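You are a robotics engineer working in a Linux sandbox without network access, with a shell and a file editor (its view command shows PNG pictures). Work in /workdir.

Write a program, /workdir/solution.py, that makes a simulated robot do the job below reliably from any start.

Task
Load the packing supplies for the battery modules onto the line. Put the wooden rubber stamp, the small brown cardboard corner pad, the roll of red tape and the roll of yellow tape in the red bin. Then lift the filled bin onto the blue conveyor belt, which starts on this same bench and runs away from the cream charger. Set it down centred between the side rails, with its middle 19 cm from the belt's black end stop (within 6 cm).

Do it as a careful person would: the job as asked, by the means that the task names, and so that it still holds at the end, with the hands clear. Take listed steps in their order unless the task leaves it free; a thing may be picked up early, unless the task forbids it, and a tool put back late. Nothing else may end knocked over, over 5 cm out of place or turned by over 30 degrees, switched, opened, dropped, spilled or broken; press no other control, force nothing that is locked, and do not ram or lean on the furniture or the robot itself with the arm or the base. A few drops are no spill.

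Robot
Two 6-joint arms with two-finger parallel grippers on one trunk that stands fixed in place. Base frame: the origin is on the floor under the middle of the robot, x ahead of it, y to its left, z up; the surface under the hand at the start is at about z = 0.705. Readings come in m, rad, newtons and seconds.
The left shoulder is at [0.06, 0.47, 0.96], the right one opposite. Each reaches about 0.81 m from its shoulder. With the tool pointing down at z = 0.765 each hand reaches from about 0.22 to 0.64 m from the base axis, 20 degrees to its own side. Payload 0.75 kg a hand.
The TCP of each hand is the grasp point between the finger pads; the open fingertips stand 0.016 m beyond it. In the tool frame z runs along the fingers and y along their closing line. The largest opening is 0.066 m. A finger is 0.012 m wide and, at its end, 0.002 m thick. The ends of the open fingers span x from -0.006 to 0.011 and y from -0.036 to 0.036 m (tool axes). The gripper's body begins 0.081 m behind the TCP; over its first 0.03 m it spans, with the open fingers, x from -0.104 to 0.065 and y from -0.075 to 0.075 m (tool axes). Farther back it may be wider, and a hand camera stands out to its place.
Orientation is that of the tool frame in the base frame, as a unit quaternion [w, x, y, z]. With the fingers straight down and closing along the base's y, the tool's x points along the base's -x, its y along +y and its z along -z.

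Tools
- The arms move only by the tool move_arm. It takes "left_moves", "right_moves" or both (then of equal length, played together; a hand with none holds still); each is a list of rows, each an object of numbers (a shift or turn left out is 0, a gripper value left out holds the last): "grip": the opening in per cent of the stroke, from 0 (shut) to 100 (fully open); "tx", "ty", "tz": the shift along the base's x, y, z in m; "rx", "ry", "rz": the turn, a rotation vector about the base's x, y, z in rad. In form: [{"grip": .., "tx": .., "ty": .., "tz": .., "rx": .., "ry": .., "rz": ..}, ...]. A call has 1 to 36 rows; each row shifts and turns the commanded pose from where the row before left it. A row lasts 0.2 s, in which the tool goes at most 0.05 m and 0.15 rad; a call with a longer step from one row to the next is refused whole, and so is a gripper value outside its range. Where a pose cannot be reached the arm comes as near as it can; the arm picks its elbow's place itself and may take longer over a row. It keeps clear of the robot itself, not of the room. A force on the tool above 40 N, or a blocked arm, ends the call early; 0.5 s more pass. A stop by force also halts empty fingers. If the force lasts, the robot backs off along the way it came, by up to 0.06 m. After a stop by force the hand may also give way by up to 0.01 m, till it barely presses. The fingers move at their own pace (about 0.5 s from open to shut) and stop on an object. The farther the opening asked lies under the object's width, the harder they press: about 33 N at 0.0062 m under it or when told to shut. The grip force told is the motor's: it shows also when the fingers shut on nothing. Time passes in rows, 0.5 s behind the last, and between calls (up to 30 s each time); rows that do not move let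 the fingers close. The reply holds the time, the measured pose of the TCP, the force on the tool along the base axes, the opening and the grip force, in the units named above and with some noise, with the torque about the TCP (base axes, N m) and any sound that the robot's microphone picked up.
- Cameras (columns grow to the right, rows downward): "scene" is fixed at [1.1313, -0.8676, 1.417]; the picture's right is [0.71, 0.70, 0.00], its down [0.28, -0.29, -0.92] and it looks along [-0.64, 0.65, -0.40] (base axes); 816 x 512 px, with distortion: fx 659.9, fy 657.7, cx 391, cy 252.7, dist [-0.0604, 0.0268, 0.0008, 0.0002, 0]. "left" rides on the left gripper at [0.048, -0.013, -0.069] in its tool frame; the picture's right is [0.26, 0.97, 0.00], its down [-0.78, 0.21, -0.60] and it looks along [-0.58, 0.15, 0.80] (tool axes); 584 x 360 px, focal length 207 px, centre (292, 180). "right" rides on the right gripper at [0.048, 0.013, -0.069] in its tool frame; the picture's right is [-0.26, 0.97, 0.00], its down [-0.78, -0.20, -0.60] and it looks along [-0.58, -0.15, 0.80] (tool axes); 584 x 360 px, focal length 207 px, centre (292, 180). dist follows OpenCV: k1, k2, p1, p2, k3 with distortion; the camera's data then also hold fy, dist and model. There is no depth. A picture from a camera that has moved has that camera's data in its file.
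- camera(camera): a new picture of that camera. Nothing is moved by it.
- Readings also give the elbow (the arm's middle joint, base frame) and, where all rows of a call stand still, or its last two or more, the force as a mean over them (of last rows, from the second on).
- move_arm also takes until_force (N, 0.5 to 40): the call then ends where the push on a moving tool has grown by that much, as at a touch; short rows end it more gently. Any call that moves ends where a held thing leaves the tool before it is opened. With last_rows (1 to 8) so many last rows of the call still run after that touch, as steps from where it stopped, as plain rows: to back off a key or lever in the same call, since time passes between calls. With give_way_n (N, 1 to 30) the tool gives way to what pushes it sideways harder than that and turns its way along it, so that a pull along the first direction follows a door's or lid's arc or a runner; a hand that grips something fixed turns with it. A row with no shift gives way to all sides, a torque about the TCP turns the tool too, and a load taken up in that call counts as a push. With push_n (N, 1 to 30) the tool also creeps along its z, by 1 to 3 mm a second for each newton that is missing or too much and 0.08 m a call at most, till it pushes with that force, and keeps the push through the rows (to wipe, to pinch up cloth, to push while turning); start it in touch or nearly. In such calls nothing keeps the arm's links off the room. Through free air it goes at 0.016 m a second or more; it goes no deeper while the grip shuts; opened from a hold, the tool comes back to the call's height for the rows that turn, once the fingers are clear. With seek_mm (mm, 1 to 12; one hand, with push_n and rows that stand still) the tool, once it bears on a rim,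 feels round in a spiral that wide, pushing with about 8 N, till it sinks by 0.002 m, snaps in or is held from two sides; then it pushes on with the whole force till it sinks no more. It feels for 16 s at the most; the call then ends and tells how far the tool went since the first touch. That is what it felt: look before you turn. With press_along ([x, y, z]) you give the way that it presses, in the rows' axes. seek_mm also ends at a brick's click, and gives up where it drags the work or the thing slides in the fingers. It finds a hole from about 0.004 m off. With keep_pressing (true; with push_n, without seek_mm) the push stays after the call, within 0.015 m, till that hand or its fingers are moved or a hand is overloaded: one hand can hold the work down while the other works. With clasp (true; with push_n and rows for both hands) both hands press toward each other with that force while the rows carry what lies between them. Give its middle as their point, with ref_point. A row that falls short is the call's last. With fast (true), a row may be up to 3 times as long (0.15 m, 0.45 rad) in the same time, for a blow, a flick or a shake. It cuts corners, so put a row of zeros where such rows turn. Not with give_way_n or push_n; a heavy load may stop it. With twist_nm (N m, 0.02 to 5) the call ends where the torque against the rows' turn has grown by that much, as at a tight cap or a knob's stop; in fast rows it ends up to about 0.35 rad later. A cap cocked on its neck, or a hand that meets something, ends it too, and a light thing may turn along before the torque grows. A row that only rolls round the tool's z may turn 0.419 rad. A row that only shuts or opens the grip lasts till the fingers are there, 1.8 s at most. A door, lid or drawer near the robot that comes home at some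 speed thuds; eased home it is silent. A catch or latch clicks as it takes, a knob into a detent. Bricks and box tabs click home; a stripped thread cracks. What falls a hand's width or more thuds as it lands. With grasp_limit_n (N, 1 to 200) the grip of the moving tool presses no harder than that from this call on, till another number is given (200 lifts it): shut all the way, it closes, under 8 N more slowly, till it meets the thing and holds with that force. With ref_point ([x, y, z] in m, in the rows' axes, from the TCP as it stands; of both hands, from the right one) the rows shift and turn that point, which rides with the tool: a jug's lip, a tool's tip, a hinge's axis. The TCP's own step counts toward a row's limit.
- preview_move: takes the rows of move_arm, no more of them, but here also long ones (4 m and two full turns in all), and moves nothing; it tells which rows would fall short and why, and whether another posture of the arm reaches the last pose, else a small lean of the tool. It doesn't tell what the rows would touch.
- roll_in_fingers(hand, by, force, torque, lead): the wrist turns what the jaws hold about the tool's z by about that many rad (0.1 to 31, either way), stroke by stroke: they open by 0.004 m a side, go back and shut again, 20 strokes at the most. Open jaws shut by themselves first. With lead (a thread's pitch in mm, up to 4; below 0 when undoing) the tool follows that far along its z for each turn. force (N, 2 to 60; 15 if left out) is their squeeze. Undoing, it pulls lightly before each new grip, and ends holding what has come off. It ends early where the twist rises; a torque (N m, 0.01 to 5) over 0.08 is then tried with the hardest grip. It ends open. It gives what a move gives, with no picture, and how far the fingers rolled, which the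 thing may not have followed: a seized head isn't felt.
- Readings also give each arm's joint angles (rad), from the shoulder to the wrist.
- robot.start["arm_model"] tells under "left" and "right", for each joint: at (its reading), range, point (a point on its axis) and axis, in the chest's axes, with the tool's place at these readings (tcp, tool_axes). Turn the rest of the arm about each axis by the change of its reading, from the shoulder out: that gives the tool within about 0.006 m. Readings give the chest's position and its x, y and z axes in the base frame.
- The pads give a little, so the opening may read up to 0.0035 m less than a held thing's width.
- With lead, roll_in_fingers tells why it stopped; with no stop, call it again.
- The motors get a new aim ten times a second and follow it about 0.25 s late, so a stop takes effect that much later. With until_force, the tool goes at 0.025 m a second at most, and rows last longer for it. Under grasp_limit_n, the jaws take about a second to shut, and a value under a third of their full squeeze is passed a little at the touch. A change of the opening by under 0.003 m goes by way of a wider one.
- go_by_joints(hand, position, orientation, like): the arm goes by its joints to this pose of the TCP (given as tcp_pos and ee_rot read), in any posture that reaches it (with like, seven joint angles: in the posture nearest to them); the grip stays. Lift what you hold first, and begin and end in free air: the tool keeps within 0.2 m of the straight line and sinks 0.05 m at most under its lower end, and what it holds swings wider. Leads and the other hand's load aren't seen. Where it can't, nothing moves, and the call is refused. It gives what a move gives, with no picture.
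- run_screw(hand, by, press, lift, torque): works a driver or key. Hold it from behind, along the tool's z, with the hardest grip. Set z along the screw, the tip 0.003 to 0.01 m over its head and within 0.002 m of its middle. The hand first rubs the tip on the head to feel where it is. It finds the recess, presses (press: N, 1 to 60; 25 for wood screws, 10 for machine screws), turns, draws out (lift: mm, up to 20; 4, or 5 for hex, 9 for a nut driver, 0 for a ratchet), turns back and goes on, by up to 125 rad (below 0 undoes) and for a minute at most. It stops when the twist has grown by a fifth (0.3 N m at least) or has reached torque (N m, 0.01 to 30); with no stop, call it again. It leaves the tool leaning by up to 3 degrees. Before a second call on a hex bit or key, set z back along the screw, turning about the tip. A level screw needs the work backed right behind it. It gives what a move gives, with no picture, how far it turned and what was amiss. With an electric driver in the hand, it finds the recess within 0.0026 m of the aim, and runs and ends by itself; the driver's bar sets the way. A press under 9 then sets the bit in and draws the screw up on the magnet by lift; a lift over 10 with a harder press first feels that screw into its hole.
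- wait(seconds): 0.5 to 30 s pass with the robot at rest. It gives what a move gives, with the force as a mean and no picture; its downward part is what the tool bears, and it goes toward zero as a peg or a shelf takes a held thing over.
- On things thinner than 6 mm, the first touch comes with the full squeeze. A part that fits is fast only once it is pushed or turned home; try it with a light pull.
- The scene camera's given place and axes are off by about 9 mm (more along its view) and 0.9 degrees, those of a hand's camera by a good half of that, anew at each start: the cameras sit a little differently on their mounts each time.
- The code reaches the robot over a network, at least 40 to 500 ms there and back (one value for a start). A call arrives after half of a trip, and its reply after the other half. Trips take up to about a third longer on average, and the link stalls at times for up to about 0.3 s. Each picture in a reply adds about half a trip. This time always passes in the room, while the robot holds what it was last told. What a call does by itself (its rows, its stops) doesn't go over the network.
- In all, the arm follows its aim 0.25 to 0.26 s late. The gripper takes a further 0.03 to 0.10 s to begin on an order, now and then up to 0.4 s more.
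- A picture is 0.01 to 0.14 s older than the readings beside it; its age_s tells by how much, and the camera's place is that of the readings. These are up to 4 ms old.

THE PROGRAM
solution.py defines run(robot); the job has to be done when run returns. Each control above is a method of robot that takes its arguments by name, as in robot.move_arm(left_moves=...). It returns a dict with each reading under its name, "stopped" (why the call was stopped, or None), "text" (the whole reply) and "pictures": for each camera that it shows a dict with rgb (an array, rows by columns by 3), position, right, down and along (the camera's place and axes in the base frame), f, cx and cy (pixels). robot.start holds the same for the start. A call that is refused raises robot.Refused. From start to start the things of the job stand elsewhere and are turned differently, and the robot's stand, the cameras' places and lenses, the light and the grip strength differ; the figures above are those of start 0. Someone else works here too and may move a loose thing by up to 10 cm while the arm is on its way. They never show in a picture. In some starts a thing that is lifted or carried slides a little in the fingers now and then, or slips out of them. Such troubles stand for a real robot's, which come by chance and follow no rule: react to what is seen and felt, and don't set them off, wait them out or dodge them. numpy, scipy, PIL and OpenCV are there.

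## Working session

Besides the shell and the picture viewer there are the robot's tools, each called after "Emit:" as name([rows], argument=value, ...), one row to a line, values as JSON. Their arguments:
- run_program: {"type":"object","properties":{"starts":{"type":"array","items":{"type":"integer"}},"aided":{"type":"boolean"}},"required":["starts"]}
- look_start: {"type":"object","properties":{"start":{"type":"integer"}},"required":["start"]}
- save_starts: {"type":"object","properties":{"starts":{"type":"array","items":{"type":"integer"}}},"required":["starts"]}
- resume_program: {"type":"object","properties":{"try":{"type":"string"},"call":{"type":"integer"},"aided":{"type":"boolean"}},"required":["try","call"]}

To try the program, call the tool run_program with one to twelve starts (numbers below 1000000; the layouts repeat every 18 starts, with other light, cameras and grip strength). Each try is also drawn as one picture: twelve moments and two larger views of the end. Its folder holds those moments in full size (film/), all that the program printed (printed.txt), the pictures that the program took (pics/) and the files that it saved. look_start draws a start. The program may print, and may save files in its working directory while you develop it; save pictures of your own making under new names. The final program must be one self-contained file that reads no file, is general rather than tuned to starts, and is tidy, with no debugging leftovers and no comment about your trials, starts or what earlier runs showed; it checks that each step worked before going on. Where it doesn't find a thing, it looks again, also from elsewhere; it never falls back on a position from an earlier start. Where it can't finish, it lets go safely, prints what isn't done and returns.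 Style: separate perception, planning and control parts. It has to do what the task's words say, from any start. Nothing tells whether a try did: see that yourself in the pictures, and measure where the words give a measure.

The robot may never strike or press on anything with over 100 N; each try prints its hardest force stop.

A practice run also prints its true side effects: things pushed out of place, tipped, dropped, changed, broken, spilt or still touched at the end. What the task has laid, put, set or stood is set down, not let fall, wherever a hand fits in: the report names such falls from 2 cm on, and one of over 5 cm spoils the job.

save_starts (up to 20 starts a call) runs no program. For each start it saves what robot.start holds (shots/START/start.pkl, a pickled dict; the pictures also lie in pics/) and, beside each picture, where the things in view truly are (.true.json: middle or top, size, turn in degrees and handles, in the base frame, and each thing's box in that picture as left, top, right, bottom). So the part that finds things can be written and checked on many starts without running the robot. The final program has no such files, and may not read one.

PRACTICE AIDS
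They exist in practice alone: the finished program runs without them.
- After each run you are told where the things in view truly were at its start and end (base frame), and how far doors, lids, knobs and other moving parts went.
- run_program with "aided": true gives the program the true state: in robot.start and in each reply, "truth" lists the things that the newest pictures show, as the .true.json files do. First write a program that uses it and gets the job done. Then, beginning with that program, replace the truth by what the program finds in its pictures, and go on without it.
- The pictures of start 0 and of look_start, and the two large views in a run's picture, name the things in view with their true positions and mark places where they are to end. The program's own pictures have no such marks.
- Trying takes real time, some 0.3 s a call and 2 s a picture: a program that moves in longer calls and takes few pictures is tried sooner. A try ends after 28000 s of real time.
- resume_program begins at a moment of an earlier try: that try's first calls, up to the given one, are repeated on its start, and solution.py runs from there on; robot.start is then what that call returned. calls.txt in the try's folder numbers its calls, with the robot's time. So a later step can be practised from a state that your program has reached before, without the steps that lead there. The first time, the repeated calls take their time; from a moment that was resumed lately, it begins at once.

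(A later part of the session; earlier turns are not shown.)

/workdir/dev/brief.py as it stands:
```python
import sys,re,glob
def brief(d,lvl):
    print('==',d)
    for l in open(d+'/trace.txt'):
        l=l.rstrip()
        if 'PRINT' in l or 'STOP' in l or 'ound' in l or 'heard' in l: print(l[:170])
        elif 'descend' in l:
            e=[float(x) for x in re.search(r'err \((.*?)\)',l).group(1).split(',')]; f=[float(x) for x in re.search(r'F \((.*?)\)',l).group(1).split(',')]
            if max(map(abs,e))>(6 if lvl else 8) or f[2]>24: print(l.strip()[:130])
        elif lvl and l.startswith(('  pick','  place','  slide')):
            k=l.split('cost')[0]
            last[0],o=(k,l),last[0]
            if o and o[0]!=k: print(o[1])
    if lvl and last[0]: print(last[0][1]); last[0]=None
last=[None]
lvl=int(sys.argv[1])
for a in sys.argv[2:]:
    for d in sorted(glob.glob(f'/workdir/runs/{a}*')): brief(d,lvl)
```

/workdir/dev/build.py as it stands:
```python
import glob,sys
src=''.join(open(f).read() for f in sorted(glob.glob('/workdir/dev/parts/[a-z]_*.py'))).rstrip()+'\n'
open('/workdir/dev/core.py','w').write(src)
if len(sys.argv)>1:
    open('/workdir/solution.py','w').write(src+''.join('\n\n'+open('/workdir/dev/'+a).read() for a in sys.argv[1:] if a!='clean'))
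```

```bash
cd /workdir/runs; for s in 15 11 8; do echo == $s; grep -v "\[16\]" 019_start$s/trace.txt | sed -n '9,44p' | grep -v "pick\|place" | cut -c1-175 | awk '/plan_bin_grip/{n++} {print} /bin in hand/{exit}'; done; grep -n "slide\|drag\|PRINT" 019_start15/trace.txt 019_start8/trace.txt | cut -c1-190 | head -20
```

```text
== 15
  plan_bin_grip 3s ('left', '-2.1')
   [18] travel left (0.502,0.0999,0.981,-178,5.02,35) err (-0.2,-0.8,4.0) (0.1,0.7,-0.3) F (3,-4,6)
   [19] grip left 0.050 -> 0.0499 0 N
   [20] look left red bin: bin(-4,-8,0;-0) pal(-3,-7,-1;-0) con(-1,-7,1;-0) cha(-2,-11,0;-0) sta(-3,-8,0;-1) pad(-3,-9,-1;0)
  plan_bin_grip 3s ('left', '-2.6')
   [21] approach left (0.502,0.0981,0.926,-178,5.02,35) err (-1.4,-1.3,0.4) (-0.1,0.4,-0.1) F (5,-4,8)
   [22] look left red bin: bin(-4,-8,0;-0) pal(-2,-7,-1;-0) con(-1,-7,1;-0) cha(-2,-11,0;-0)
   [23] approach left (0.501,0.0977,0.913,-178,5.01,35) err (1.1,0.2,-0.1) (0.2,-0.2,0.2) F (4,-3,5)
   [24] approach left (0.501,0.0977,0.856,-178,5.01,35) err (0.2,0.2,0.3) (-0.0,-0.3,-0.1) F (2,-3,6)
   [24] descend left (0.501,0.0977,0.856,-178,5.01,35) err (0.2,0.2,0.3) (-0.0,-0.3,-0.1) F (2,-3,6)
   [25] grip left 0.000 -> 0.0030 32 N
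   [27] approach left (0.437,0.161,0.864,-179,3.7,34) err (3.4,-1.8,5.3) (-0.4,-0.8,0.2) F (14,-13,-10)
   [28] approach left (0.441,0.158,0.87,-179,4.85,35.3) err (-0.9,0.6,-0.0) (0.2,0.2,-0.2) F (13,-15,-10)
   [29] approach left (0.441,0.158,0.853,-179,4.85,35.3) err (-0.0,-0.3,4.2) (-0.5,-0.1,0.2) F (2,-3,2)
   [30] descend left (0.441,0.158,0.853,-179,4.85,35.3) err (1.0,-0.8,2.8) (-0.3,-0.5,-0.2) F (-2,2,4)
   [31] grip left 0.050 -> 0.0503 0 N
   [33] look scene red bin: bin(-6,-5,-1;0) pal(-2,-7,-1;-0) con(-1,-7,1;-0) cha(-2,-11,0;-0) sta(-3,-8,0;-1) pad(-3,-9,-1;1) red(-5,-10,0;-0) yel(-2,-8,0;-0)
  plan_bin_grip 2s ('left', '2.7')
   [35] travel left (0.52,0.155,0.98,0.147,-5.01,-6.73) err (1.4,1.2,-2.8) (-0.1,-0.0,-0.4) F (21,-13,4)
   [36] grip left 0.050 -> 0.0503 0 N
   [37] look left red bin: bin(0,-7,-0;-0) pal(-2,-7,-1;-0) con(-0,-7,1;-0) pad(-3,-9,-1;1) yel(-2,-9,0;-0)
  plan_bin_grip 2s ('left', '2.3')
   [38] approach left (0.527,0.153,0.926,-0.266,-5.01,-6.88) err (0.0,-0.8,1.4) (0.0,0.2,0.2) F (6,-3,6)
   [39] look left red bin: bin(2,-8,-0;-0) pal(-2,-7,-1;-0) con(-0,-7,1;-0)
   [44] approach left (0.529,0.153,0.913,-0.266,-5,-6.93) err (-0.3,-0.5,1.2) (0.1,0.1,-0.3) F (-22,16,-5)
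   [45] approach left (0.529,0.153,0.856,-0.266,-5,-6.93) err (0.1,-0.1,-0.5) (-0.4,0.0,0.5) F (6,-4,6)
   [45] descend left (0.529,0.153,0.856,-0.266,-5,-6.93) err (0.1,-0.1,-0.5) (-0.4,0.0,0.5) F (6,-4,6)
   [46] grip left 0.000 -> 0.0032 31 N
   [48] look scene red bin: bin(-2,-6,4;-0) pal(-2,-8,-1;-0) con(0,-7,1;-0) cha(-2,-11,0;-0) sta(-3,-9,-0;-1) pad(-2,-10,-1;1) red(-5,-10,0;-0) yel(-2,-9,0;-0)
      bin in hand tilt (1.0,-0.3) z 0.784 grip (80,-4,80)
== 11
  plan_bin_grip 2s ('right', '-7.7')
   [17] travel right (0.538,-0.0516,0.947,24.2,4.96,-35) err (1.0,0.8,-0.5) (0.6,0.1,-0.1) F (3,4,7)
   [18] grip right 0.050 -> 0.0500 0 N
   [19] look right red bin: bin(1,1,0;1) pal(-0,-2,-1;0) pad(0,-3,-1;0)
  plan_bin_grip 3s ('right', '-8.2')
   [20] approach right (0.538,-0.0519,0.926,24.6,4.94,-35) err (0.1,0.6,2.5) (-0.0,-0.1,0.1) F (3,5,7)
   [21] look right red bin: bin(2,1,0;1) pal(-0,-2,-1;0) pad(0,-3,-1;0)
   [22] approach right (0.539,-0.0513,0.913,24.7,4.93,-35) err (0.2,-1.2,-0.1) (-0.2,0.1,-0.2) F (4,5,8)
   [23] approach right (0.539,-0.0514,0.856,24.7,4.93,-35) err (0.4,-1.2,1.2) (0.1,-0.1,-0.4) F (4,4,7)
   [23] descend right (0.539,-0.0514,0.856,24.7,4.93,-35) err (0.4,-1.2,1.2) (0.1,-0.1,-0.4) F (4,4,7)
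   [24] grip right 0.000 -> 0.0032 23 N
   [26] approach right (0.477,0.00511,0.861,25,4.37,-33.6) err (-0.8,0.8,7.3) (0.2,-0.7,0.0) F (-14,-22,-2)
   [27] approach right (0.48,0.00794,0.871,25.1,4.59,-35.3) err (-1.0,-0.3,-1.2) (-0.3,0.1,-0.0) F (-15,-20,-0)
   [28] approach right (0.48,0.00794,0.854,25.1,4.59,-35.3) err (0.8,2.4,7.5) (0.6,-0.8,0.4) F (1,4,4)
   [28] descend right (0.48,0.00794,0.854,25.1,4.59,-35.3) err (0.8,2.4,7.5) (0.6,-0.8,0.4) F (1,4,4)
   [29] grip right 0.050 -> 0.0500 0 N
   [31] look scene red bin: bin(0,2,-1;-0) pal(0,-2,-1;0) con(1,-2,1;0) cha(1,-5,0;-0) sta(-0,-3,-0;1) pad(0,-3,-1;0) red(-1,-3,0;-0) yel(0,-2,-0;0)
  plan_bin_grip 2s ('left', '3.5')
   [32] travel right (0.23,-0.51,1,-60,0,0) err (1.2,1.2,3.2) (-0.1,-0.2,0.4) F (13,-1,3)
   [33] travel left (0.485,0.192,0.98,23.7,-5.14,0.172) err (-0.8,0.4,3.5) (-0.3,-0.6,-0.4) F (4,-2,6)
   [34] grip left 0.050 -> 0.0500 0 N
   [35] look left red bin: bin(1,-1,-1;-1) pal(0,-2,-1;0) con(1,-3,1;0)
  plan_bin_grip 2s ('left', '3.2')
   [36] approach left (0.486,0.189,0.925,23.4,-5.12,0.166) err (0.8,-1.6,2.0) (-0.1,-0.1,0.3) F (4,-2,7)
   [37] look left red bin: pal(1,-2,-1;-0) con(1,-3,2;0)
PRINT Setback: the red bin is not where it was.
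   [38] look scene red bin: bin(0,1,-1;-0) pal(1,-2,-1;-0) con(1,-3,2;0) cha(1,-5,0;-0) sta(0,-3,-0;1) pad(1,-3,-1;0) red(-1,-3,0;-0) yel(1,-2,-0;0)
   [39] travel left (0.467,0.147,0.992,-38.4,0,0) err (1.5,1.5,0.2) (0.3,0.0,-0.1) F (-19,15,-8)
   [40] grip left 0.066 -> 0.0660 0 N
   [41] look left red bin: bin(-1,-3,-1;-0) pal(1,-2,-1;-0) con(2,-3,2;0) red(-3,-3,-0;-0)
PRINT stray bin False (0.568,0.064,0.830) tilt 0 [([0.567, 0.066, 0.831], 0)]
  plan_bin_grip 2s ('left', '4.9')
   [44] travel left (0.535,0.137,0.98,24,-7.58,-15.5) err (-1.7,-0.9,-0.7) (-0.1,-0.0,-0.3) F (-21,16,-8)
   [45] grip left 0.050 -> 0.0500 0 N
   [46] look left red bin: bin(-0,-1,-0;-0) pal(1,-2,-1;-0) con(1,-3,2;0)
  plan_bin_grip 2s ('left', '4.5')
== 8
  plan_bin_grip 4s ('left', '-7.6')
   [17] travel left (0.383,0.0427,0.947,-4.73,4.98,-35) err (-1.2,-0.7,-0.2) (-0.1,0.0,0.1) F (0,-4,6)
   [18] grip left 0.050 -> 0.0502 0 N
   [19] look left red bin: bin(3,-2,-0;1) pal(4,-2,-0;0) con(-1,-3,1;0) cha(10,-4,1;0) pad(6,-2,-0;1) yel(4,-4,0;0)
  plan_bin_grip 4s ('left', '-8.0')
   [21] approach left (0.383,0.0412,0.926,-4.9,4.98,-35) err (-0.8,0.2,-1.0) (0.1,-0.1,0.2) F (1,-4,6)
   [22] look left red bin: bin(3,-3,-0;1) pal(4,-2,-1;1) con(-1,-3,1;0) cha(10,-4,1;0) pad(6,-3,-0;1) yel(4,-4,0;0)
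   [23] approach left (0.383,0.0411,0.913,-5.3,4.97,-35) err (0.7,-0.2,0.8) (0.4,0.0,-0.1) F (0,-2,5)
   [24] approach left (0.383,0.0411,0.856,-5.3,4.97,-35) err (0.3,0.6,-0.3) (0.1,-0.0,0.1) F (1,-3,5)
   [24] descend left (0.383,0.0411,0.856,-5.3,4.97,-35) err (0.3,0.6,-0.3) (0.1,-0.0,0.1) F (1,-3,5)
   [25] grip left 0.000 -> 0.0030 33 N
   [27] approach left (0.443,0.103,0.867,-4.6,4.69,-34.1) err (-0.6,-0.3,1.3) (0.0,-0.2,-0.5) F (12,-17,-10)
   [28] approach left (0.443,0.101,0.868,-5.17,4.67,-34.8) err (-0.7,0.9,-1.1) (-0.2,0.2,0.2) F (1,-0,0)
   [29] approach left (0.443,0.101,0.851,-5.17,4.67,-34.8) err (0.2,-1.6,4.0) (-0.3,-0.3,0.3) F (1,-2,3)
   [30] descend left (0.443,0.101,0.851,-5.17,4.67,-34.8) err (1.2,-0.9,2.3) (-0.1,-0.5,-0.2) F (-1,-3,5)
   [31] grip left 0.050 -> 0.0498 0 N
   [33] look scene red bin: bin(1,-3,-0;1) pal(4,-3,-1;0) con(-0,-4,1;0) cha(10,-4,0;0) sta(4,-5,-0;-1) pad(6,-2,-0;1) red(5,-7,-0;0) yel(4,-4,-0;0)
  plan_bin_grip 2s ('left', '2.6')
   [34] travel left (0.536,0.256,0.981,-5.29,-5.08,0.189) err (-0.5,0.1,-2.5) (0.3,0.2,0.0) F (-22,11,-6)
   [35] grip left 0.050 -> 0.0498 0 N
   [36] look left red bin: bin(3,-2,0;-0) pal(4,-3,-1;0) con(-1,-4,1;0) pad(6,-2,-0;1)
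  plan_bin_grip 2s ('left', '2.1')
   [37] approach left (0.539,0.256,0.926,-6.01,-5.1,0.0689) err (1.7,0.6,0.7) (-0.3,-0.3,0.2) F (4,-2,6)
   [38] look left red bin: bin(4,-2,0;0) con(-1,-4,1;0)
   [41] approach left (0.539,0.257,0.913,-5.88,-5.13,0.0556) err (0.5,-1.1,0.2) (-0.2,-0.1,-0.0) F (20,-8,2)
   [42] approach left (0.539,0.256,0.856,-5.88,-5.13,0.0556) err (-2.4,-0.8,-1.1) (-0.1,0.1,-0.3) F (5,-2,6)
   [43] descend left (0.539,0.256,0.856,-5.88,-5.13,0.0556) err (0.6,2.0,-1.6) (0.4,0.1,0.4) F (-19,8,-1)
   [44] grip left 0.000 -> 0.0026 33 N
   [46] look scene red bin: bin(0,-0,5;1) pal(4,-2,-1;0) con(-1,-4,1;0) cha(11,-4,0;0) sta(4,-5,-0;0) pad(6,-1,-0;1) red(5,-7,-0;0) yel(4,-4,-0;0)
      bin in hand tilt (2.2,-0.0) z 0.785 grip (-79,2,81)
019_start15/trace.txt:119:  slide corner pad right cost 26.0 [-0.1   0.01  0.  ]
019_start15/trace.txt:120:  slide corner pad right cost 26.0 [-0.1   0.01  0.  ]
019_start15/trace.txt:125:  slide corner pad right cost 24.6 [-0.1   0.01  0.  ]
019_start15/trace.txt:129:   [112] drag right (0.562,-0.211,0.741) time: 255.9 | left_tcp_pos: [0.3787, 0.4435, 1.033] | left_ee_rot: [0.003, 0.001, 1.0, 0.01] | left_ft_force: [-2.8, -0.2, 
019_start15/trace.txt:132:  slide corner pad right cost 20.4 [-0.12 -0.01  0.  ]
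019_start15/trace.txt:155:  slide corner pad right cost 9.7 [-0.02  0.03  0.  ]
019_start15/trace.txt:156:  slide corner pad right cost 9.7 [-0.02  0.03  0.  ]
019_start15/trace.txt:160:PRINT Setback: the corner pad is not where it was.
019_start15/trace.txt:166:  slide corner pad right cost 9.7 [-0.02  0.03  0.  ]
019_start15/trace.txt:194:  slide corner pad right cost 10.3 [-0.02  0.04  0.  ]
019_start15/trace.txt:195:  slide corner pad right cost 10.3 [-0.02  0.04  0.  ]
019_start15/trace.txt:200:  slide corner pad right cost 10.9 [-0.08  0.03  0.  ]
019_start15/trace.txt:204:  slide corner pad right cost 10.4 [-0.08  0.03  0.  ]
019_start15/trace.txt:208:   [184] drag right (0.474,-0.019,0.807) time: 426.8 | left_tcp_pos: [0.3748, 0.4434, 1.0295] | left_ee_rot: [-0.003, -0.003, 1.0, 0.005] | left_ft_force: [5.1, 0.1
019_start15/trace.txt:211:  slide corner pad right cost 10.8 [ 0.   -0.04  0.  ]
019_start8/trace.txt:95:  slide corner pad right cost 22.3 [-0.2  -0.03  0.  ]
019_start8/trace.txt:119:  slide corner pad left cost 15.5 [-0.02  0.    0.  ]
```

View /workdir/runs/019_start15/film.png

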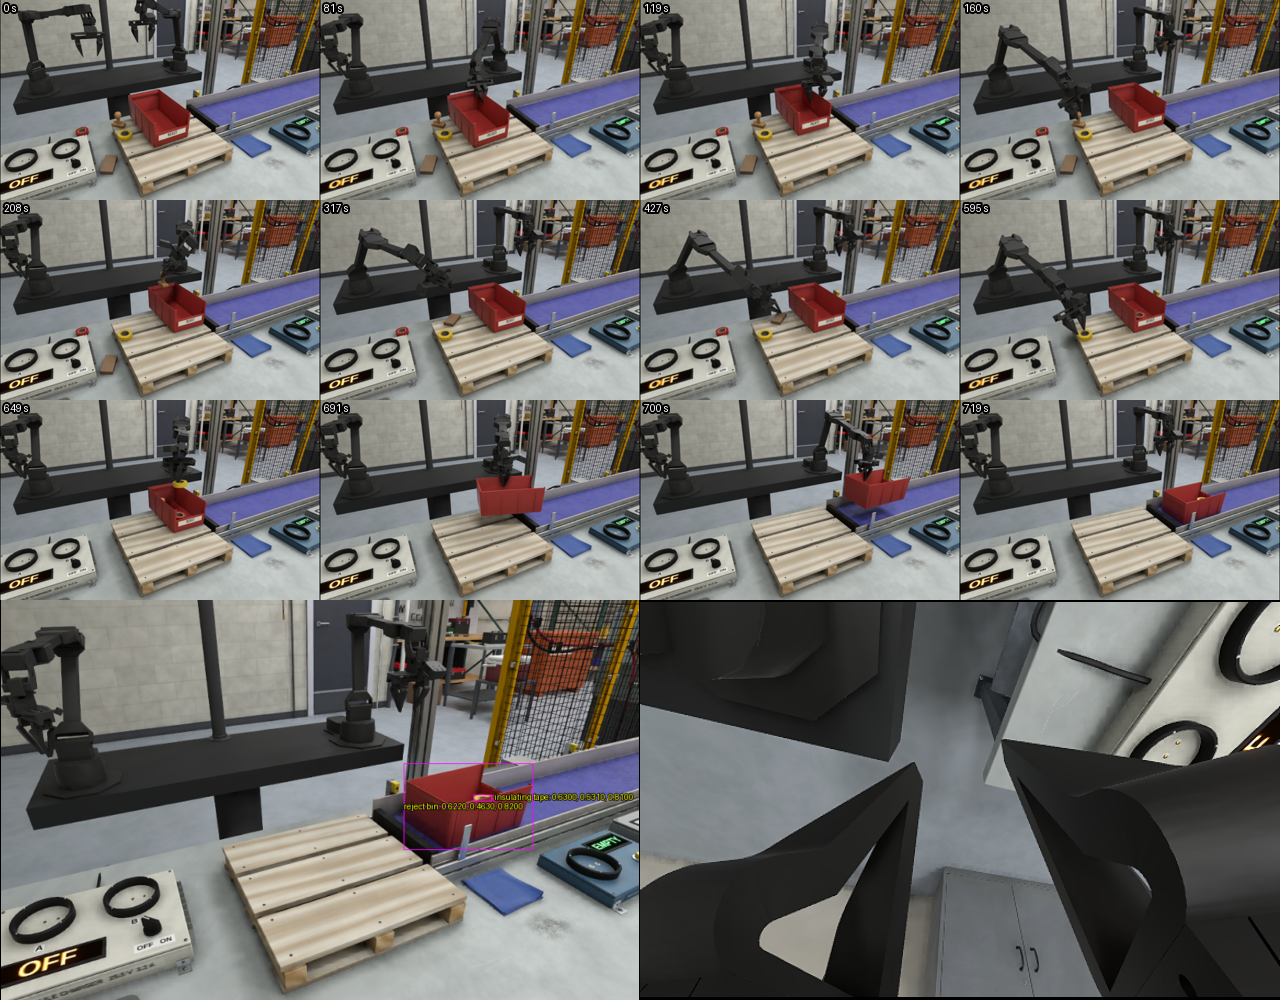

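```bash
cd /workdir/dev; export OMP_NUM_THREADS=1; python build.py harness.py; grep -c PULLED ../solution.py; rm -rf parts_v7; cp -r parts parts_v7
```

```text
0
```

Emit:
run_program(starts=[53,54,55,56,57,58,59,60,65,87,105,83], aided=false)

```text
start 53: the program ran to its end; ended at 633 s after 252 calls; force stops 0; side effects: none; picture: runs/020_start53/film.png
truly, at the start (base frame, m): rubber stamp middle [0.416, -0.127, 0.81], turned 16.0 degrees; insulating tape middle [0.499, -0.13, 0.78], turned 90.0 degrees; insulating tape middle [0.325, -0.215, 0.714], turned 0.0 degrees; cardboard corner pad middle [0.608, -0.229, 0.714], turned 31.0 degrees; reject bin middle [0.482, 0.098, 0.831], turned 170.0 degrees; conveyor loading spot top [0.565, 0.47, 0.76], turned 90.0 degrees; small wooden pallet middle [0.559, 0.04, 0.738], turned 90.0 degrees
truly, at the end (base frame, m): rubber stamp middle [0.582, 0.381, 0.803], turned -14.0 degrees; insulating tape middle [0.605, 0.449, 0.773], turned 153.0 degrees; cardboard corner pad middle [0.566, 0.521, 0.773], turned -150.0 degrees; reject bin middle [0.569, 0.465, 0.82], turned 180.0 degrees; sprung contact pin middle [0.515, -0.37, 0.754], slid to -0.0 (shut 0.0, open 0.003)
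truly, parts that move: charger switch turns from -45 (shut) to 45 (open) degrees: -45 at the start, -45 to -45 on the way, -45 at the end; sprung contact pin slides from 0 (shut) to 3 (open) mm: -0 at the start, -0 to -0 on the way, -0 at the end; kitchen scale tare button slides from 0 (shut) to 2 (open) mm: -0 at the start, -0 to -0 on the way, -0 at the end
Setback: the yellow tape is not where it was.
calls 253 real 1353 s cpu 165

start 54: the program ran to its end; ended at 546 s after 225 calls; force stops 0; side effects: none; picture: runs/020_start54/film.png
truly, at the start (base frame, m): rubber stamp middle [0.332, -0.115, 0.81], turned 90.0 degrees; reject bin top [0.427, 0.098, 0.775], turned -131.0 degrees; insulating tape middle [0.422, -0.13, 0.78], turned 90.0 degrees; insulating tape middle [0.305, -0.353, 0.714], turned 38.0 degrees; cardboard corner pad middle [0.461, -0.211, 0.714], turned -171.0 degrees; reject bin middle [0.427, 0.098, 0.831], turned -131.0 degrees; conveyor loading spot top [0.465, 0.47, 0.76], turned 90.0 degrees; small wooden pallet middle [0.482, 0.04, 0.738], turned 90.0 degrees; charger switch middle [0.525, -0.34, 0.769], turned to -45.0 degrees (shut -45.0, open 45.0)
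truly, at the end (base frame, m): rubber stamp middle [0.504, 0.378, 0.803], turned 120.0 degrees; reject bin top [0.469, 0.464, 0.764], turned 0.0 degrees; insulating tape middle [0.49, 0.45, 0.773], turned 163.0 degrees; insulating tape middle [0.432, 0.393, 0.773], turned -44.0 degrees; cardboard corner pad middle [0.47, 0.524, 0.773], turned 29.0 degrees; reject bin middle [0.469, 0.464, 0.82], turned 0.0 degrees; conveyor loading spot top [0.465, 0.47, 0.76], turned 90.0 degrees; sprung contact pin middle [0.415, -0.53, 0.754], slid to -0.0 (shut 0.0, open 0.003); charger switch middle [0.525, -0.34, 0.769], turned to -45.0 degrees (shut -45.0, open 45.0); rag middle [0.68, 0.39, 0.708], its own corners [[0.743, 0.327, 0.706], [0.744, 0.332, 0.708], [0.74, 0.332, 0.709], [0.737, 0.328, 0.711]], 27% lying open
truly, parts that move: charger switch turns from -45 (shut) to 45 (open) degrees: -45 at the start, -45 to -45 on the way, -45 at the end; sprung contact pin slides from 0 (shut) to 3 (open) mm: -0 at the start, -0 to -0 on the way, -0 at the end
calls 226 real 1278 s cpu 178

start 55: the program ran to its end; ended at 545 s after 257 calls; force stops 0; side effects: none; picture: runs/020_start55/film.png
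truly, at the start (base frame, m): rubber stamp middle [0.406, -0.112, 0.81], turned -56.0 degrees; reject bin top [0.496, 0.073, 0.775], turned -70.0 degrees; insulating tape middle [0.513, -0.13, 0.78], turned 90.0 degrees; insulating tape middle [0.347, -0.226, 0.714], turned 28.0 degrees; cardboard corner pad middle [0.619, -0.226, 0.714], turned 21.0 degrees; reject bin middle [0.496, 0.073, 0.831], turned -70.0 degrees; conveyor loading spot top [0.565, 0.47, 0.76], turned 90.0 degrees
truly, at the end (base frame, m): rubber stamp middle [0.601, 0.382, 0.803], turned -29.0 degrees; reject bin top [0.567, 0.468, 0.764], turned 0.0 degrees; insulating tape middle [0.602, 0.46, 0.773], turned -172.0 degrees; insulating tape middle [0.536, 0.421, 0.773], turned -141.0 degrees; cardboard corner pad middle [0.578, 0.526, 0.773], turned -150.0 degrees; reject bin middle [0.567, 0.468, 0.82], turned 0.0 degrees
truly, parts that move: charger switch turns from -45 (shut) to 45 (open) degrees: -45 at the start, -45 to -45 on the way, -45 at the end; kitchen scale tare button slides from 0 (shut) to 2 (open) mm: -0 at the start, -0 to -0 on the way, -0 at the end
calls 258 real 1207 s cpu 148

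start 56: the program ran to its end; ended at 552 s after 229 calls; force stops 0; side effects: none; picture: runs/020_start56/film.png
truly, at the start (base frame, m): rubber stamp middle [0.351, -0.116, 0.81], turned 168.0 degrees; reject bin top [0.439, 0.115, 0.775], turned 99.0 degrees; insulating tape middle [0.461, -0.13, 0.78], turned 90.0 degrees; insulating tape middle [0.302, -0.244, 0.714], turned -1.0 degrees; cardboard corner pad middle [0.409, -0.319, 0.714], turned 98.0 degrees; reject bin middle [0.439, 0.115, 0.831], turned 99.0 degrees; conveyor loading spot top [0.565, 0.47, 0.76], turned 90.0 degrees; small wooden pallet middle [0.521, 0.04, 0.738], turned 90.0 degrees
truly, at the end (base frame, m): rubber stamp middle [0.606, 0.404, 0.803], turned -178.0 degrees; reject bin top [0.566, 0.471, 0.764], turned 180.0 degrees; insulating tape middle [0.589, 0.462, 0.773], turned 136.0 degrees; insulating tape middle [0.532, 0.416, 0.773], turned -116.0 degrees; cardboard corner pad middle [0.58, 0.531, 0.773], turned 30.0 degrees; reject bin middle [0.566, 0.471, 0.82], turned 180.0 degrees; conveyor loading spot top [0.565, 0.47, 0.76], turned 90.0 degrees; sprung contact pin middle [0.515, -0.37, 0.754], slid to -0.0 (shut 0.0, open 0.003)
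truly, parts that move: charger switch turns from -45 (shut) to 45 (open) degrees: -45 at the start, -45 to -45 on the way, -45 at the end; sprung contact pin slides from 0 (shut) to 3 (open) mm: -0 at the start, -0 to -0 on the way, -0 at the end
calls 230 real 1256 s cpu 187

start 57: the program ran to its end; ended at 579 s after 232 calls; force stops 0; side effects: none; picture: runs/020_start57/film.png
truly, at the start (base frame, m): rubber stamp middle [0.376, -0.123, 0.81], turned 134.0 degrees; reject bin top [0.441, 0.116, 0.775], turned -72.0 degrees; insulating tape middle [0.459, -0.13, 0.78], turned 90.0 degrees; insulating tape middle [0.325, -0.333, 0.714], turned 11.0 degrees; cardboard corner pad middle [0.502, -0.233, 0.714], turned 180.0 degrees; reject bin middle [0.441, 0.116, 0.831], turned -72.0 degrees; conveyor loading spot top [0.515, 0.47, 0.76], turned 90.0 degrees; small wooden pallet middle [0.519, 0.04, 0.738], turned 90.0 degrees
truly, at the end (base frame, m): rubber stamp middle [0.561, 0.383, 0.803], turned -178.0 degrees; reject bin top [0.521, 0.462, 0.764], turned 0.0 degrees; insulating tape middle [0.545, 0.453, 0.773], turned 131.0 degrees; insulating tape middle [0.488, 0.388, 0.773], turned -107.0 degrees; cardboard corner pad middle [0.521, 0.522, 0.773], turned 30.0 degrees; reject bin middle [0.521, 0.462, 0.82], turned 0.0 degrees; conveyor loading spot top [0.515, 0.47, 0.76], turned 90.0 degrees; sprung contact pin middle [0.465, -0.37, 0.754], slid to -0.0 (shut 0.0, open 0.003)
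truly, parts that move: charger switch turns from -45 (shut) to 45 (open) degrees: -45 at the start, -45 to -45 on the way, -45 at the end; sprung contact pin slides from 0 (shut) to 3 (open) mm: -0 at the start, -0 to -0 on the way, -0 at the end; kitchen scale tare button slides from 0 (shut) to 2 (open) mm: -0 at the start, -0 to -0 on the way, -0 at the end
Setback: the corner pad has moved.
calls 233 real 1335 s cpu 188

start 58: the program ran to its end; ended at 550 s after 227 calls; force stops 0; side effects: none; picture: runs/020_start58/film.png
truly, at the start (base frame, m): rubber stamp middle [0.362, 0.006, 0.81], turned -64.0 degrees; reject bin top [0.544, 0.097, 0.775], turned -20.0 degrees; insulating tape middle [0.453, -0.13, 0.78], turned 90.0 degrees; insulating tape middle [0.302, -0.314, 0.714], turned -58.0 degrees; cardboard corner pad middle [0.449, -0.217, 0.714], turned 31.0 degrees; reject bin middle [0.544, 0.097, 0.831], turned -20.0 degrees; small wooden pallet middle [0.513, 0.04, 0.738], turned 90.0 degrees
truly, at the end (base frame, m): rubber stamp middle [0.547, 0.387, 0.803], turned -151.0 degrees; reject bin top [0.522, 0.472, 0.764], turned -1.0 degrees; insulating tape middle [0.494, 0.426, 0.792], turned -23.0 degrees; insulating tape middle [0.489, 0.427, 0.773], turned 163.0 degrees; cardboard corner pad middle [0.516, 0.517, 0.773], turned -46.0 degrees; reject bin middle [0.522, 0.472, 0.82], turned -1.0 degrees; conveyor loading spot top [0.515, 0.47, 0.76], turned 90.0 degrees
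truly, parts that move: charger switch turns from -45 (shut) to 45 (open) degrees: -45 at the start, -45 to -45 on the way, -45 at the end; sprung contact pin slides from 0 (shut) to 3 (open) mm: -0 at the start, -0 to -0 on the way, -0 at the end
calls 228 real 1293 s cpu 171

start 59: the program ran to its end; ended at 731 s after 289 calls; force stops 2, the hardest at 40 N; side effects: none; picture: runs/020_start59/film.png
truly, at the start (base frame, m): rubber stamp middle [0.398, -0.093, 0.81], turned 155.0 degrees; reject bin top [0.503, 0.068, 0.775], turned -107.0 degrees; insulating tape middle [0.496, -0.13, 0.78], turned 90.0 degrees; insulating tape middle [0.287, -0.253, 0.714], turned -90.0 degrees; cardboard corner pad middle [0.655, -0.277, 0.714], turned 23.0 degrees; reject bin middle [0.503, 0.068, 0.831], turned -107.0 degrees; conveyor loading spot top [0.465, 0.47, 0.76], turned 90.0 degrees
truly, at the end (base frame, m): rubber stamp middle [0.507, 0.377, 0.803], turned 180.0 degrees; reject bin top [0.469, 0.466, 0.764], turned 0.0 degrees; insulating tape middle [0.498, 0.444, 0.773], turned 81.0 degrees; insulating tape middle [0.44, 0.395, 0.773], turned -95.0 degrees; cardboard corner pad middle [0.471, 0.517, 0.773], turned -150.0 degrees; reject bin middle [0.469, 0.466, 0.82], turned 0.0 degrees; conveyor loading spot top [0.465, 0.47, 0.76], turned 90.0 degrees; charger switch middle [0.525, -0.34, 0.769], turned to -45.0 degrees (shut -45.0, open 45.0)
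truly, parts that move: charger switch turns from -45 (shut) to 45 (open) degrees: -45 at the start, -45 to -45 on the way, -45 at the end; kitchen scale tare button slides from 0 (shut) to 2 (open) mm: -0 at the start, -0 to -0 on the way, -0 at the end; sprung contact pin slides from 0 (shut) to 3 (open) mm: -0 at the start, -0 to -0 on the way, -0 at the end
Setback: the bin cannot be carried as it is held.
Setback: the red bin is not where it was.
Setback: the left arm was stopped in row 3 (left hand): the force on the tool passed its limit at 40 N (the readings are from after the stop); the commanded pose is now the measured one.
Setback: the left arm was stopped in row 4 (left hand): the force on the tool passed its limit at 40 N (the readings are from after the stop); the commanded pose is now the measured one.
calls 290 real 1510 s cpu 188

start 60: the program ran to its end; ended at 606 s after 236 calls; force stops 0; side effects: none; picture: runs/020_start60/film.png
truly, at the start (base frame, m): rubber stamp middle [0.382, -0.102, 0.81], turned -69.0 degrees; reject bin top [0.441, 0.099, 0.775], turned 105.0 degrees; insulating tape middle [0.466, -0.13, 0.78], turned 90.0 degrees; insulating tape middle [0.303, -0.236, 0.714], turned -134.0 degrees; cardboard corner pad middle [0.57, -0.236, 0.714], turned -23.0 degrees; reject bin middle [0.441, 0.099, 0.831], turned 105.0 degrees; conveyor loading spot top [0.465, 0.47, 0.76], turned 90.0 degrees; charger switch middle [0.525, -0.34, 0.769], turned to -45.0 degrees (shut -45.0, open 45.0); small wooden pallet middle [0.526, 0.04, 0.738], turned 90.0 degrees
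truly, at the end (base frame, m): rubber stamp middle [0.527, 0.41, 0.804], turned -61.0 degrees; reject bin top [0.471, 0.464, 0.764], turned -180.0 degrees; insulating tape middle [0.509, 0.471, 0.773], turned 91.0 degrees; insulating tape middle [0.451, 0.396, 0.773], turned 162.0 degrees; cardboard corner pad middle [0.484, 0.529, 0.773], turned -149.0 degrees; reject bin middle [0.471, 0.464, 0.82], turned -180.0 degrees; conveyor loading spot top [0.465, 0.47, 0.76], turned 90.0 degrees; charger switch middle [0.525, -0.34, 0.769], turned to -45.0 degrees (shut -45.0, open 45.0); rag middle [0.68, 0.39, 0.708], its own corners [[0.743, 0.326, 0.706], [0.744, 0.332, 0.708], [0.74, 0.332, 0.709], [0.737, 0.328, 0.711]], 27% lying open
truly, parts that move: charger switch turns from -45 (shut) to 45 (open) degrees: -45 at the start, -45 to -45 on the way, -45 at the end; kitchen scale tare button slides from 0 (shut) to 2 (open) mm: -0 at the start, -0 to -0 on the way, -0 at the end
Setback: the red bin is not where it was.
calls 237 real 1362 s cpu 173

start 65: the program ran to its end; ended at 619 s after 263 calls; force stops 0; side effects: none; picture: runs/020_start65/film.png
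truly, at the start (base frame, m): rubber stamp middle [0.416, -0.132, 0.81], turned 23.0 degrees; reject bin top [0.577, 0.053, 0.775], turned -66.0 degrees; insulating tape middle [0.516, -0.13, 0.78], turned 90.0 degrees; insulating tape middle [0.309, -0.185, 0.714], turned 49.0 degrees; cardboard corner pad middle [0.564, -0.204, 0.714], turned 7.0 degrees; reject bin middle [0.577, 0.053, 0.831], turned -66.0 degrees; conveyor loading spot top [0.465, 0.47, 0.76], turned 90.0 degrees; charger switch middle [0.525, -0.34, 0.769], turned to -45.0 degrees (shut -45.0, open 45.0)
truly, at the end (base frame, m): rubber stamp middle [0.52, 0.391, 0.803], turned 89.0 degrees; reject bin top [0.471, 0.466, 0.764], turned 0.0 degrees; insulating tape middle [0.506, 0.464, 0.773], turned -163.0 degrees; insulating tape middle [0.436, 0.394, 0.773], turned -99.0 degrees; cardboard corner pad middle [0.485, 0.528, 0.773], turned -150.0 degrees; reject bin middle [0.471, 0.466, 0.82], turned 0.0 degrees; conveyor loading spot top [0.465, 0.47, 0.76], turned 90.0 degrees; charger switch middle [0.525, -0.34, 0.769], turned to -45.0 degrees (shut -45.0, open 45.0); rag middle [0.68, 0.39, 0.708], its own corners [[0.743, 0.327, 0.706], [0.744, 0.332, 0.708], [0.74, 0.332, 0.709], [0.737, 0.328, 0.711]], 27% lying open
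truly, parts that move: charger switch turns from -45 (shut) to 45 (open) degrees: -45 at the start, -45 to -45 on the way, -45 at the end; sprung contact pin slides from 0 (shut) to 3 (open) mm: -0 at the start, -0 to -0 on the way, -0 at the end; kitchen scale tare button slides from 0 (shut) to 2 (open) mm: -0 at the start, -0 to -0 on the way, -0 at the end
Setback: the red bin has moved.
calls 264 real 1364 s cpu 177

start 87: the program ran to its end; ended at 712 s after 301 calls; force stops 0; side effects: none; picture: runs/020_start87/film.png
truly, at the start (base frame, m): rubber stamp middle [0.512, -0.131, 0.81], turned -135.0 degrees; reject bin top [0.588, 0.029, 0.775], turned 92.0 degrees; insulating tape middle [0.606, -0.13, 0.78], turned 90.0 degrees; insulating tape middle [0.401, -0.296, 0.714], turned -129.0 degrees; cardboard corner pad middle [0.676, -0.223, 0.714], turned -27.0 degrees; reject bin middle [0.588, 0.029, 0.831], turned 92.0 degrees; conveyor loading spot top [0.615, 0.47, 0.76], turned 90.0 degrees
truly, at the end (base frame, m): rubber stamp middle [0.659, 0.4, 0.803], turned -120.0 degrees; insulating tape middle [0.628, 0.536, 0.81], turned -143.0 degrees; insulating tape middle [0.62, 0.534, 0.791], turned 46.0 degrees; reject bin middle [0.621, 0.458, 0.82], turned -180.0 degrees; sprung contact pin middle [0.565, -0.507, 0.754], slid to -0.0 (shut 0.0, open 0.003)
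truly, parts that move: charger switch turns from -45 (shut) to 45 (open) degrees: -45 at the start, -45 to -45 on the way, -45 at the end; sprung contact pin slides from 0 (shut) to 3 (open) mm: -0 at the start, -0 to -0 on the way, -0 at the end; kitchen scale tare button slides from 0 (shut) to 2 (open) mm: -0 at the start, -0 to -0 on the way, -0 at the end
calls 302 real 1431 s cpu 161

start 105: the program ran to its end; ended at 618 s after 256 calls; force stops 0; side effects: none; picture: runs/020_start105/film.png
truly, at the start (base frame, m): rubber stamp middle [0.512, -0.131, 0.81], turned -135.0 degrees; reject bin top [0.588, 0.029, 0.775], turned 92.0 degrees; insulating tape middle [0.606, -0.13, 0.78], turned 90.0 degrees; insulating tape middle [0.401, -0.296, 0.714], turned -129.0 degrees; cardboard corner pad middle [0.676, -0.223, 0.714], turned -27.0 degrees; reject bin middle [0.588, 0.029, 0.831], turned 92.0 degrees; conveyor loading spot top [0.615, 0.47, 0.76], turned 90.0 degrees
truly, at the end (base frame, m): rubber stamp middle [0.656, 0.405, 0.803], turned -119.0 degrees; insulating tape middle [0.633, 0.531, 0.81], turned -160.0 degrees; insulating tape middle [0.633, 0.529, 0.791], turned 47.0 degrees; reject bin middle [0.621, 0.466, 0.82], turned -180.0 degrees
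truly, parts that move: charger switch turns from -45 (shut) to 45 (open) degrees: -45 at the start, -45 to -45 on the way, -45 at the end; kitchen scale tare button slides from 0 (shut) to 2 (open) mm: -0 at the start, -0 to -0 on the way, -0 at the end
calls 257 real 1288 s cpu 138

start 83: the program ran to its end; ended at 610 s after 257 calls; force stops 0; side effects: none; picture: runs/020_start83/film.png
truly, at the start (base frame, m): rubber stamp middle [0.416, -0.132, 0.81], turned 23.0 degrees; reject bin top [0.577, 0.053, 0.775], turned -66.0 degrees; insulating tape middle [0.516, -0.13, 0.78], turned 90.0 degrees; insulating tape middle [0.309, -0.185, 0.714], turned 49.0 degrees; cardboard corner pad middle [0.564, -0.204, 0.714], turned 7.0 degrees; reject bin middle [0.577, 0.053, 0.831], turned -66.0 degrees; conveyor loading spot top [0.465, 0.47, 0.76], turned 90.0 degrees; small wooden pallet middle [0.576, 0.04, 0.738], turned 90.0 degrees
truly, at the end (base frame, m): rubber stamp middle [0.515, 0.38, 0.803], turned 76.0 degrees; reject bin top [0.474, 0.461, 0.764], turned 0.0 degrees; insulating tape middle [0.513, 0.461, 0.773], turned 160.0 degrees; insulating tape middle [0.444, 0.402, 0.773], turned -93.0 degrees; cardboard corner pad middle [0.487, 0.526, 0.773], turned -150.0 degrees; reject bin middle [0.474, 0.461, 0.82], turned 0.0 degrees; conveyor loading spot top [0.465, 0.47, 0.76], turned 90.0 degrees; charger switch middle [0.525, -0.34, 0.769], turned to -45.0 degrees (shut -45.0, open 45.0); rag middle [0.68, 0.39, 0.708], its own corners [[0.743, 0.327, 0.706], [0.744, 0.332, 0.708], [0.74, 0.332, 0.709], [0.737, 0.328, 0.711]], 27% lying open
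truly, parts that move: charger switch turns from -45 (shut) to 45 (open) degrees: -45 at the start, -45 to -45 on the way, -45 at the end; kitchen scale tare button slides from 0 (shut) to 2 (open) mm: -0 at the start, -0 to -0 on the way, -0 at the end
calls 258 real 1326 s cpu 163
```

```bash
cd /workdir/runs; n=$(grep -n "cannot be carried" 020_start59/trace.txt | head -1 | cut -d: -f1); sed -n "$((n-16)),$((n+52))p" 020_start59/trace.txt | cut -c1-150; grep -n "STOP" 020_start59/trace.txt | cut -c1-60
```

```text
   [18] grip left 0.050 -> 0.0500 0 N
   [19] look left red bin: bin pal con pad yel
  plan_bin_grip 2s ('left', '3.6')
   [20] approach left (0.531,0.146,0.926,-16.8,-5,-6.96) err (-0.8,-1.0,2.8) (-0.4,-0.1,0.3) F (1,0,4)
   [21] look left red bin: bin pal con pad
   [22] approach left (0.529,0.148,0.913,-12,-5,-6.95) err (-0.1,0.5,-0.4) (0.4,0.1,-0.4) F (28,-18,2)
   [23] approach left (0.529,0.148,0.856,-12,-5,-6.95) err (-0.8,-0.6,1.7) (-0.3,0.0,0.3) F (5,-3,5)
   [24] descend left (0.529,0.148,0.856,-12,-5,-6.95) err (-1.0,0.4,-1.2) (0.2,0.1,-0.5) F (-14,9,2)
   [25] grip left 0.000 -> 0.0031 22 N
   [27] look scene red bin: bin pal con cha sta pad red yel
      bin in hand tilt (-5.0,1.2) z 0.780 grip (-80,-3,86)
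   [28] travel left (0.526,0.149,0.888,-13.2,-3.88,-0.537) err (1.3,-1.1,7.9) (-0.6,-0.7,0.6) F (-28,17,-5)
   [29] approach left (0.526,0.149,0.873,-13.2,-3.88,-0.537) err (1.6,-0.9,1.6) (-0.3,-0.4,-0.5) F (5,-3,5)
   [30] approach left (0.526,0.149,0.856,-13.2,-3.88,-0.537) err (-0.1,0.3,0.1) (0.1,0.1,-0.2) F (10,-4,9)
   [30] descend left (0.526,0.149,0.856,-13.2,-3.88,-0.537) err (-0.1,0.3,0.1) (0.1,0.1,-0.2) F (10,-4,9)
   [31] grip left 0.050 -> 0.0499 0 N
PRINT Setback: the bin cannot be carried as it is held.
  plan_bin_grip 2s ('left', '3.3')
   [33] travel left (0.529,0.149,0.98,-11.9,-5.77,-8.86) err (-2.3,-0.3,-0.9) (0.2,0.2,-0.3) F (-11,8,-1)
   [34] grip left 0.050 -> 0.0499 0 N
   [35] look left red bin: bin pal con pad yel
  plan_bin_grip 2s ('left', '3.7')
   [36] approach left (0.531,0.144,0.925,-14.1,-5.09,-6.89) err (-0.4,-2.1,1.5) (-0.0,-0.3,-0.4) F (-6,4,2)
   [37] look left red bin: pal con pad
PRINT Setback: the red bin is not where it was.
   [38] look scene red bin: bin pal con cha sta pad red yel
   [39] travel left (0.465,0.145,0.991,-38.8,0,0) err (2.4,1.0,-2.7) (-0.2,0.1,0.0) F (25,-20,5)
   [40] grip left 0.066 -> 0.0659 0 N
   [41] look left red bin: bin pal con sta red
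PRINT stray bin False (0.582,0.050,0.830) tilt 0 []
  plan_bin_grip 5s ('left', '7.0')
   [44] travel left (0.582,0.132,0.979,-14.4,-6.28,-24.8) err (2.1,0.6,2.8) (-0.2,-0.8,0.2) F (5,-4,8)
   [45] grip left 0.050 -> 0.0499 0 N
   [46] look left red bin: bin pal pad
  plan_bin_grip 6s ('left', '7.5')
   [48] approach left (0.589,0.129,0.925,-14.5,-5.07,-21) err (-0.6,2.2,-2.2) (-0.2,-0.3,0.4) F (-24,15,-4)
   [49] look left red bin: bin pal
   [53] approach left (0.589,0.129,0.912,-14.4,-5.01,-21) err (0.5,-0.1,-1.0) (0.1,-0.1,-0.4) F (-12,6,2)
   [54] approach left (0.589,0.129,0.855,-14.4,-5.01,-21) err (1.3,1.3,3.3) (-0.2,-0.3,0.4) F (6,-4,6)
   [55] descend left (0.589,0.129,0.855,-14.4,-5.01,-21) err (-1.6,-1.1,-1.3) (-0.1,0.2,-0.1) F (-23,15,-0)
   [56] grip left 0.000 -> 0.0032 22 N
   [58] look scene red bin: bin pal con cha sta pad red yel
      bin in hand tilt (1.8,-1.3) z 0.779 grip (-80,-22,79)
   [59] STOP time: 167.8 | left_tcp_pos: [0.5751, 0.1406, 0.8631] | left_ee_rot: [0.136, 0.097, 0.983, -0.076] | left_ft_force: [-24.5, 15.6, -5.1] | 
PRINT Setback: the left arm was stopped in row 3 (left hand): the force on the tool passed its limit at 40 N (the readings are from after the stop); t
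   [60] look scene red bin: bin pal con cha sta pad red yel
      bin in hand tilt (0.3,-2.8) z 0.780 grip (-80,-20,82)
   [61] STOP time: 171.5 | left_tcp_pos: [0.573, 0.146, 0.8542] | left_ee_rot: [0.13, 0.1, 0.983, -0.083] | left_ft_force: [-21.7, 14.4, -4.3] | left_
PRINT Setback: the left arm was stopped in row 4 (left hand): the force on the tool passed its limit at 40 N (the readings are from after the stop); t
   [62] look scene red bin: bin pal con cha sta pad red yel
      bin in hand tilt (0.6,0.1) z 0.777 grip (-80,-25,80)
   [64] look scene red bin: bin pal con cha sta pad red yel
      bin in hand tilt (2.9,-3.4) z 0.795 grip (-80,-23,80)
   [66] look scene red bin: bin pal con cha sta pad red yel
      bin in hand tilt (-0.6,-0.0) z 0.796 grip (-80,-18,83)
   [67] look left : con
   [69] approach left (0.47,0.236,0.872,-2.43,-8.1,-24.5) err (-0.3,0.3,-0.7) (0.1,0.3,0.0) F (-16,9,-3)
   [70] look scene red bin: bin pal con cha sta pad red yel
      bin in hand tilt (0.3,0.0) z 0.787 grip (-80,-16,84)
   [71] approach left (0.473,0.236,0.869,-2.43,-8.07,-24.5) err (1.4,-0.5,2.5) (-0.5,-0.5,0.2) F (-10,5,0)
   [72] approach left (0.473,0.236,0.852,-2.43,-8.07,-24.5) err (1.5,0.1,4.7) (-0.3,-0.4,-0.1) F (0,0,10)
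   [73] descend left (0.473,0.236,0.852,-2.43,-8.07,-24.5) err (2.0,-0.5,4.8) (-0.2,-0.8,-0.2) F (4,0,13)
   [74] grip left 0.050 -> 0.0502 0 N
   [76] look scene red bin: bin pal con cha sta pad red yel
   [77] look left red bin: bin con pad
  pick rubber stamp left cost 3.5 gap 40 (3,-2,63)
  pick rubber stamp left cost 3.5 gap 40 (3,-2,63)
   [78] travel left (0.407,-0.095,0.882,-53.2,0.0574,-40) err (-0.6,1.2,-1.8) (-0.3,0.4,-0.4) F (3,-5,6)
   [79] grip left 0.056 -> 0.0563 0 N
75:   [59] STOP time: 167.8 | left_tcp_pos: [0.5751, 0.1406,
79:   [61] STOP time: 171.5 | left_tcp_pos: [0.573, 0.146, 0
```

```bash
cd /workdir/dev; export OMP_NUM_THREADS=1; python brief.py 0 020 | cut -c1-150 | grep -v "^==.*XX"
```

```text
== /workdir/runs/020_start105
== /workdir/runs/020_start53
PRINT Setback: the yellow tape is not where it was.
== /workdir/runs/020_start54
== /workdir/runs/020_start55
== /workdir/runs/020_start56
== /workdir/runs/020_start57
PRINT Setback: the corner pad has moved.
== /workdir/runs/020_start58
== /workdir/runs/020_start59
PRINT Setback: the bin cannot be carried as it is held.
PRINT Setback: the red bin is not where it was.
PRINT stray bin False (0.582,0.050,0.830) tilt 0 []
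   [59] STOP time: 167.8 | left_tcp_pos: [0.5751, 0.1406, 0.8631] | left_ee_rot: [0.136, 0.097, 0.983, -0.076] | left_ft_force: [-24.5, 15.6, -5.1] | 
PRINT Setback: the left arm was stopped in row 3 (left hand): the force on the tool passed its limit at 40 N (the readings are from after the stop); t
   [61] STOP time: 171.5 | left_tcp_pos: [0.573, 0.146, 0.8542] | left_ee_rot: [0.13, 0.1, 0.983, -0.083] | left_ft_force: [-21.7, 14.4, -4.3] | left_
PRINT Setback: the left arm was stopped in row 4 (left hand): the force on the tool passed its limit at 40 N (the readings are from after the stop); t
== /workdir/runs/020_start60
PRINT Setback: the red bin is not where it was.
PRINT stray bin False (0.519,0.073,0.831) tilt 0 []
== /workdir/runs/020_start65
PRINT Setback: the red bin has moved.
== /workdir/runs/020_start83
== /workdir/runs/020_start87
[199] descend right (0.487,-0.0289,0.789,44.8,0.305,-20.4) err (3.3,4.2,8.9) (0.4,-1.0,0.3) F (-13,-16,10)
```

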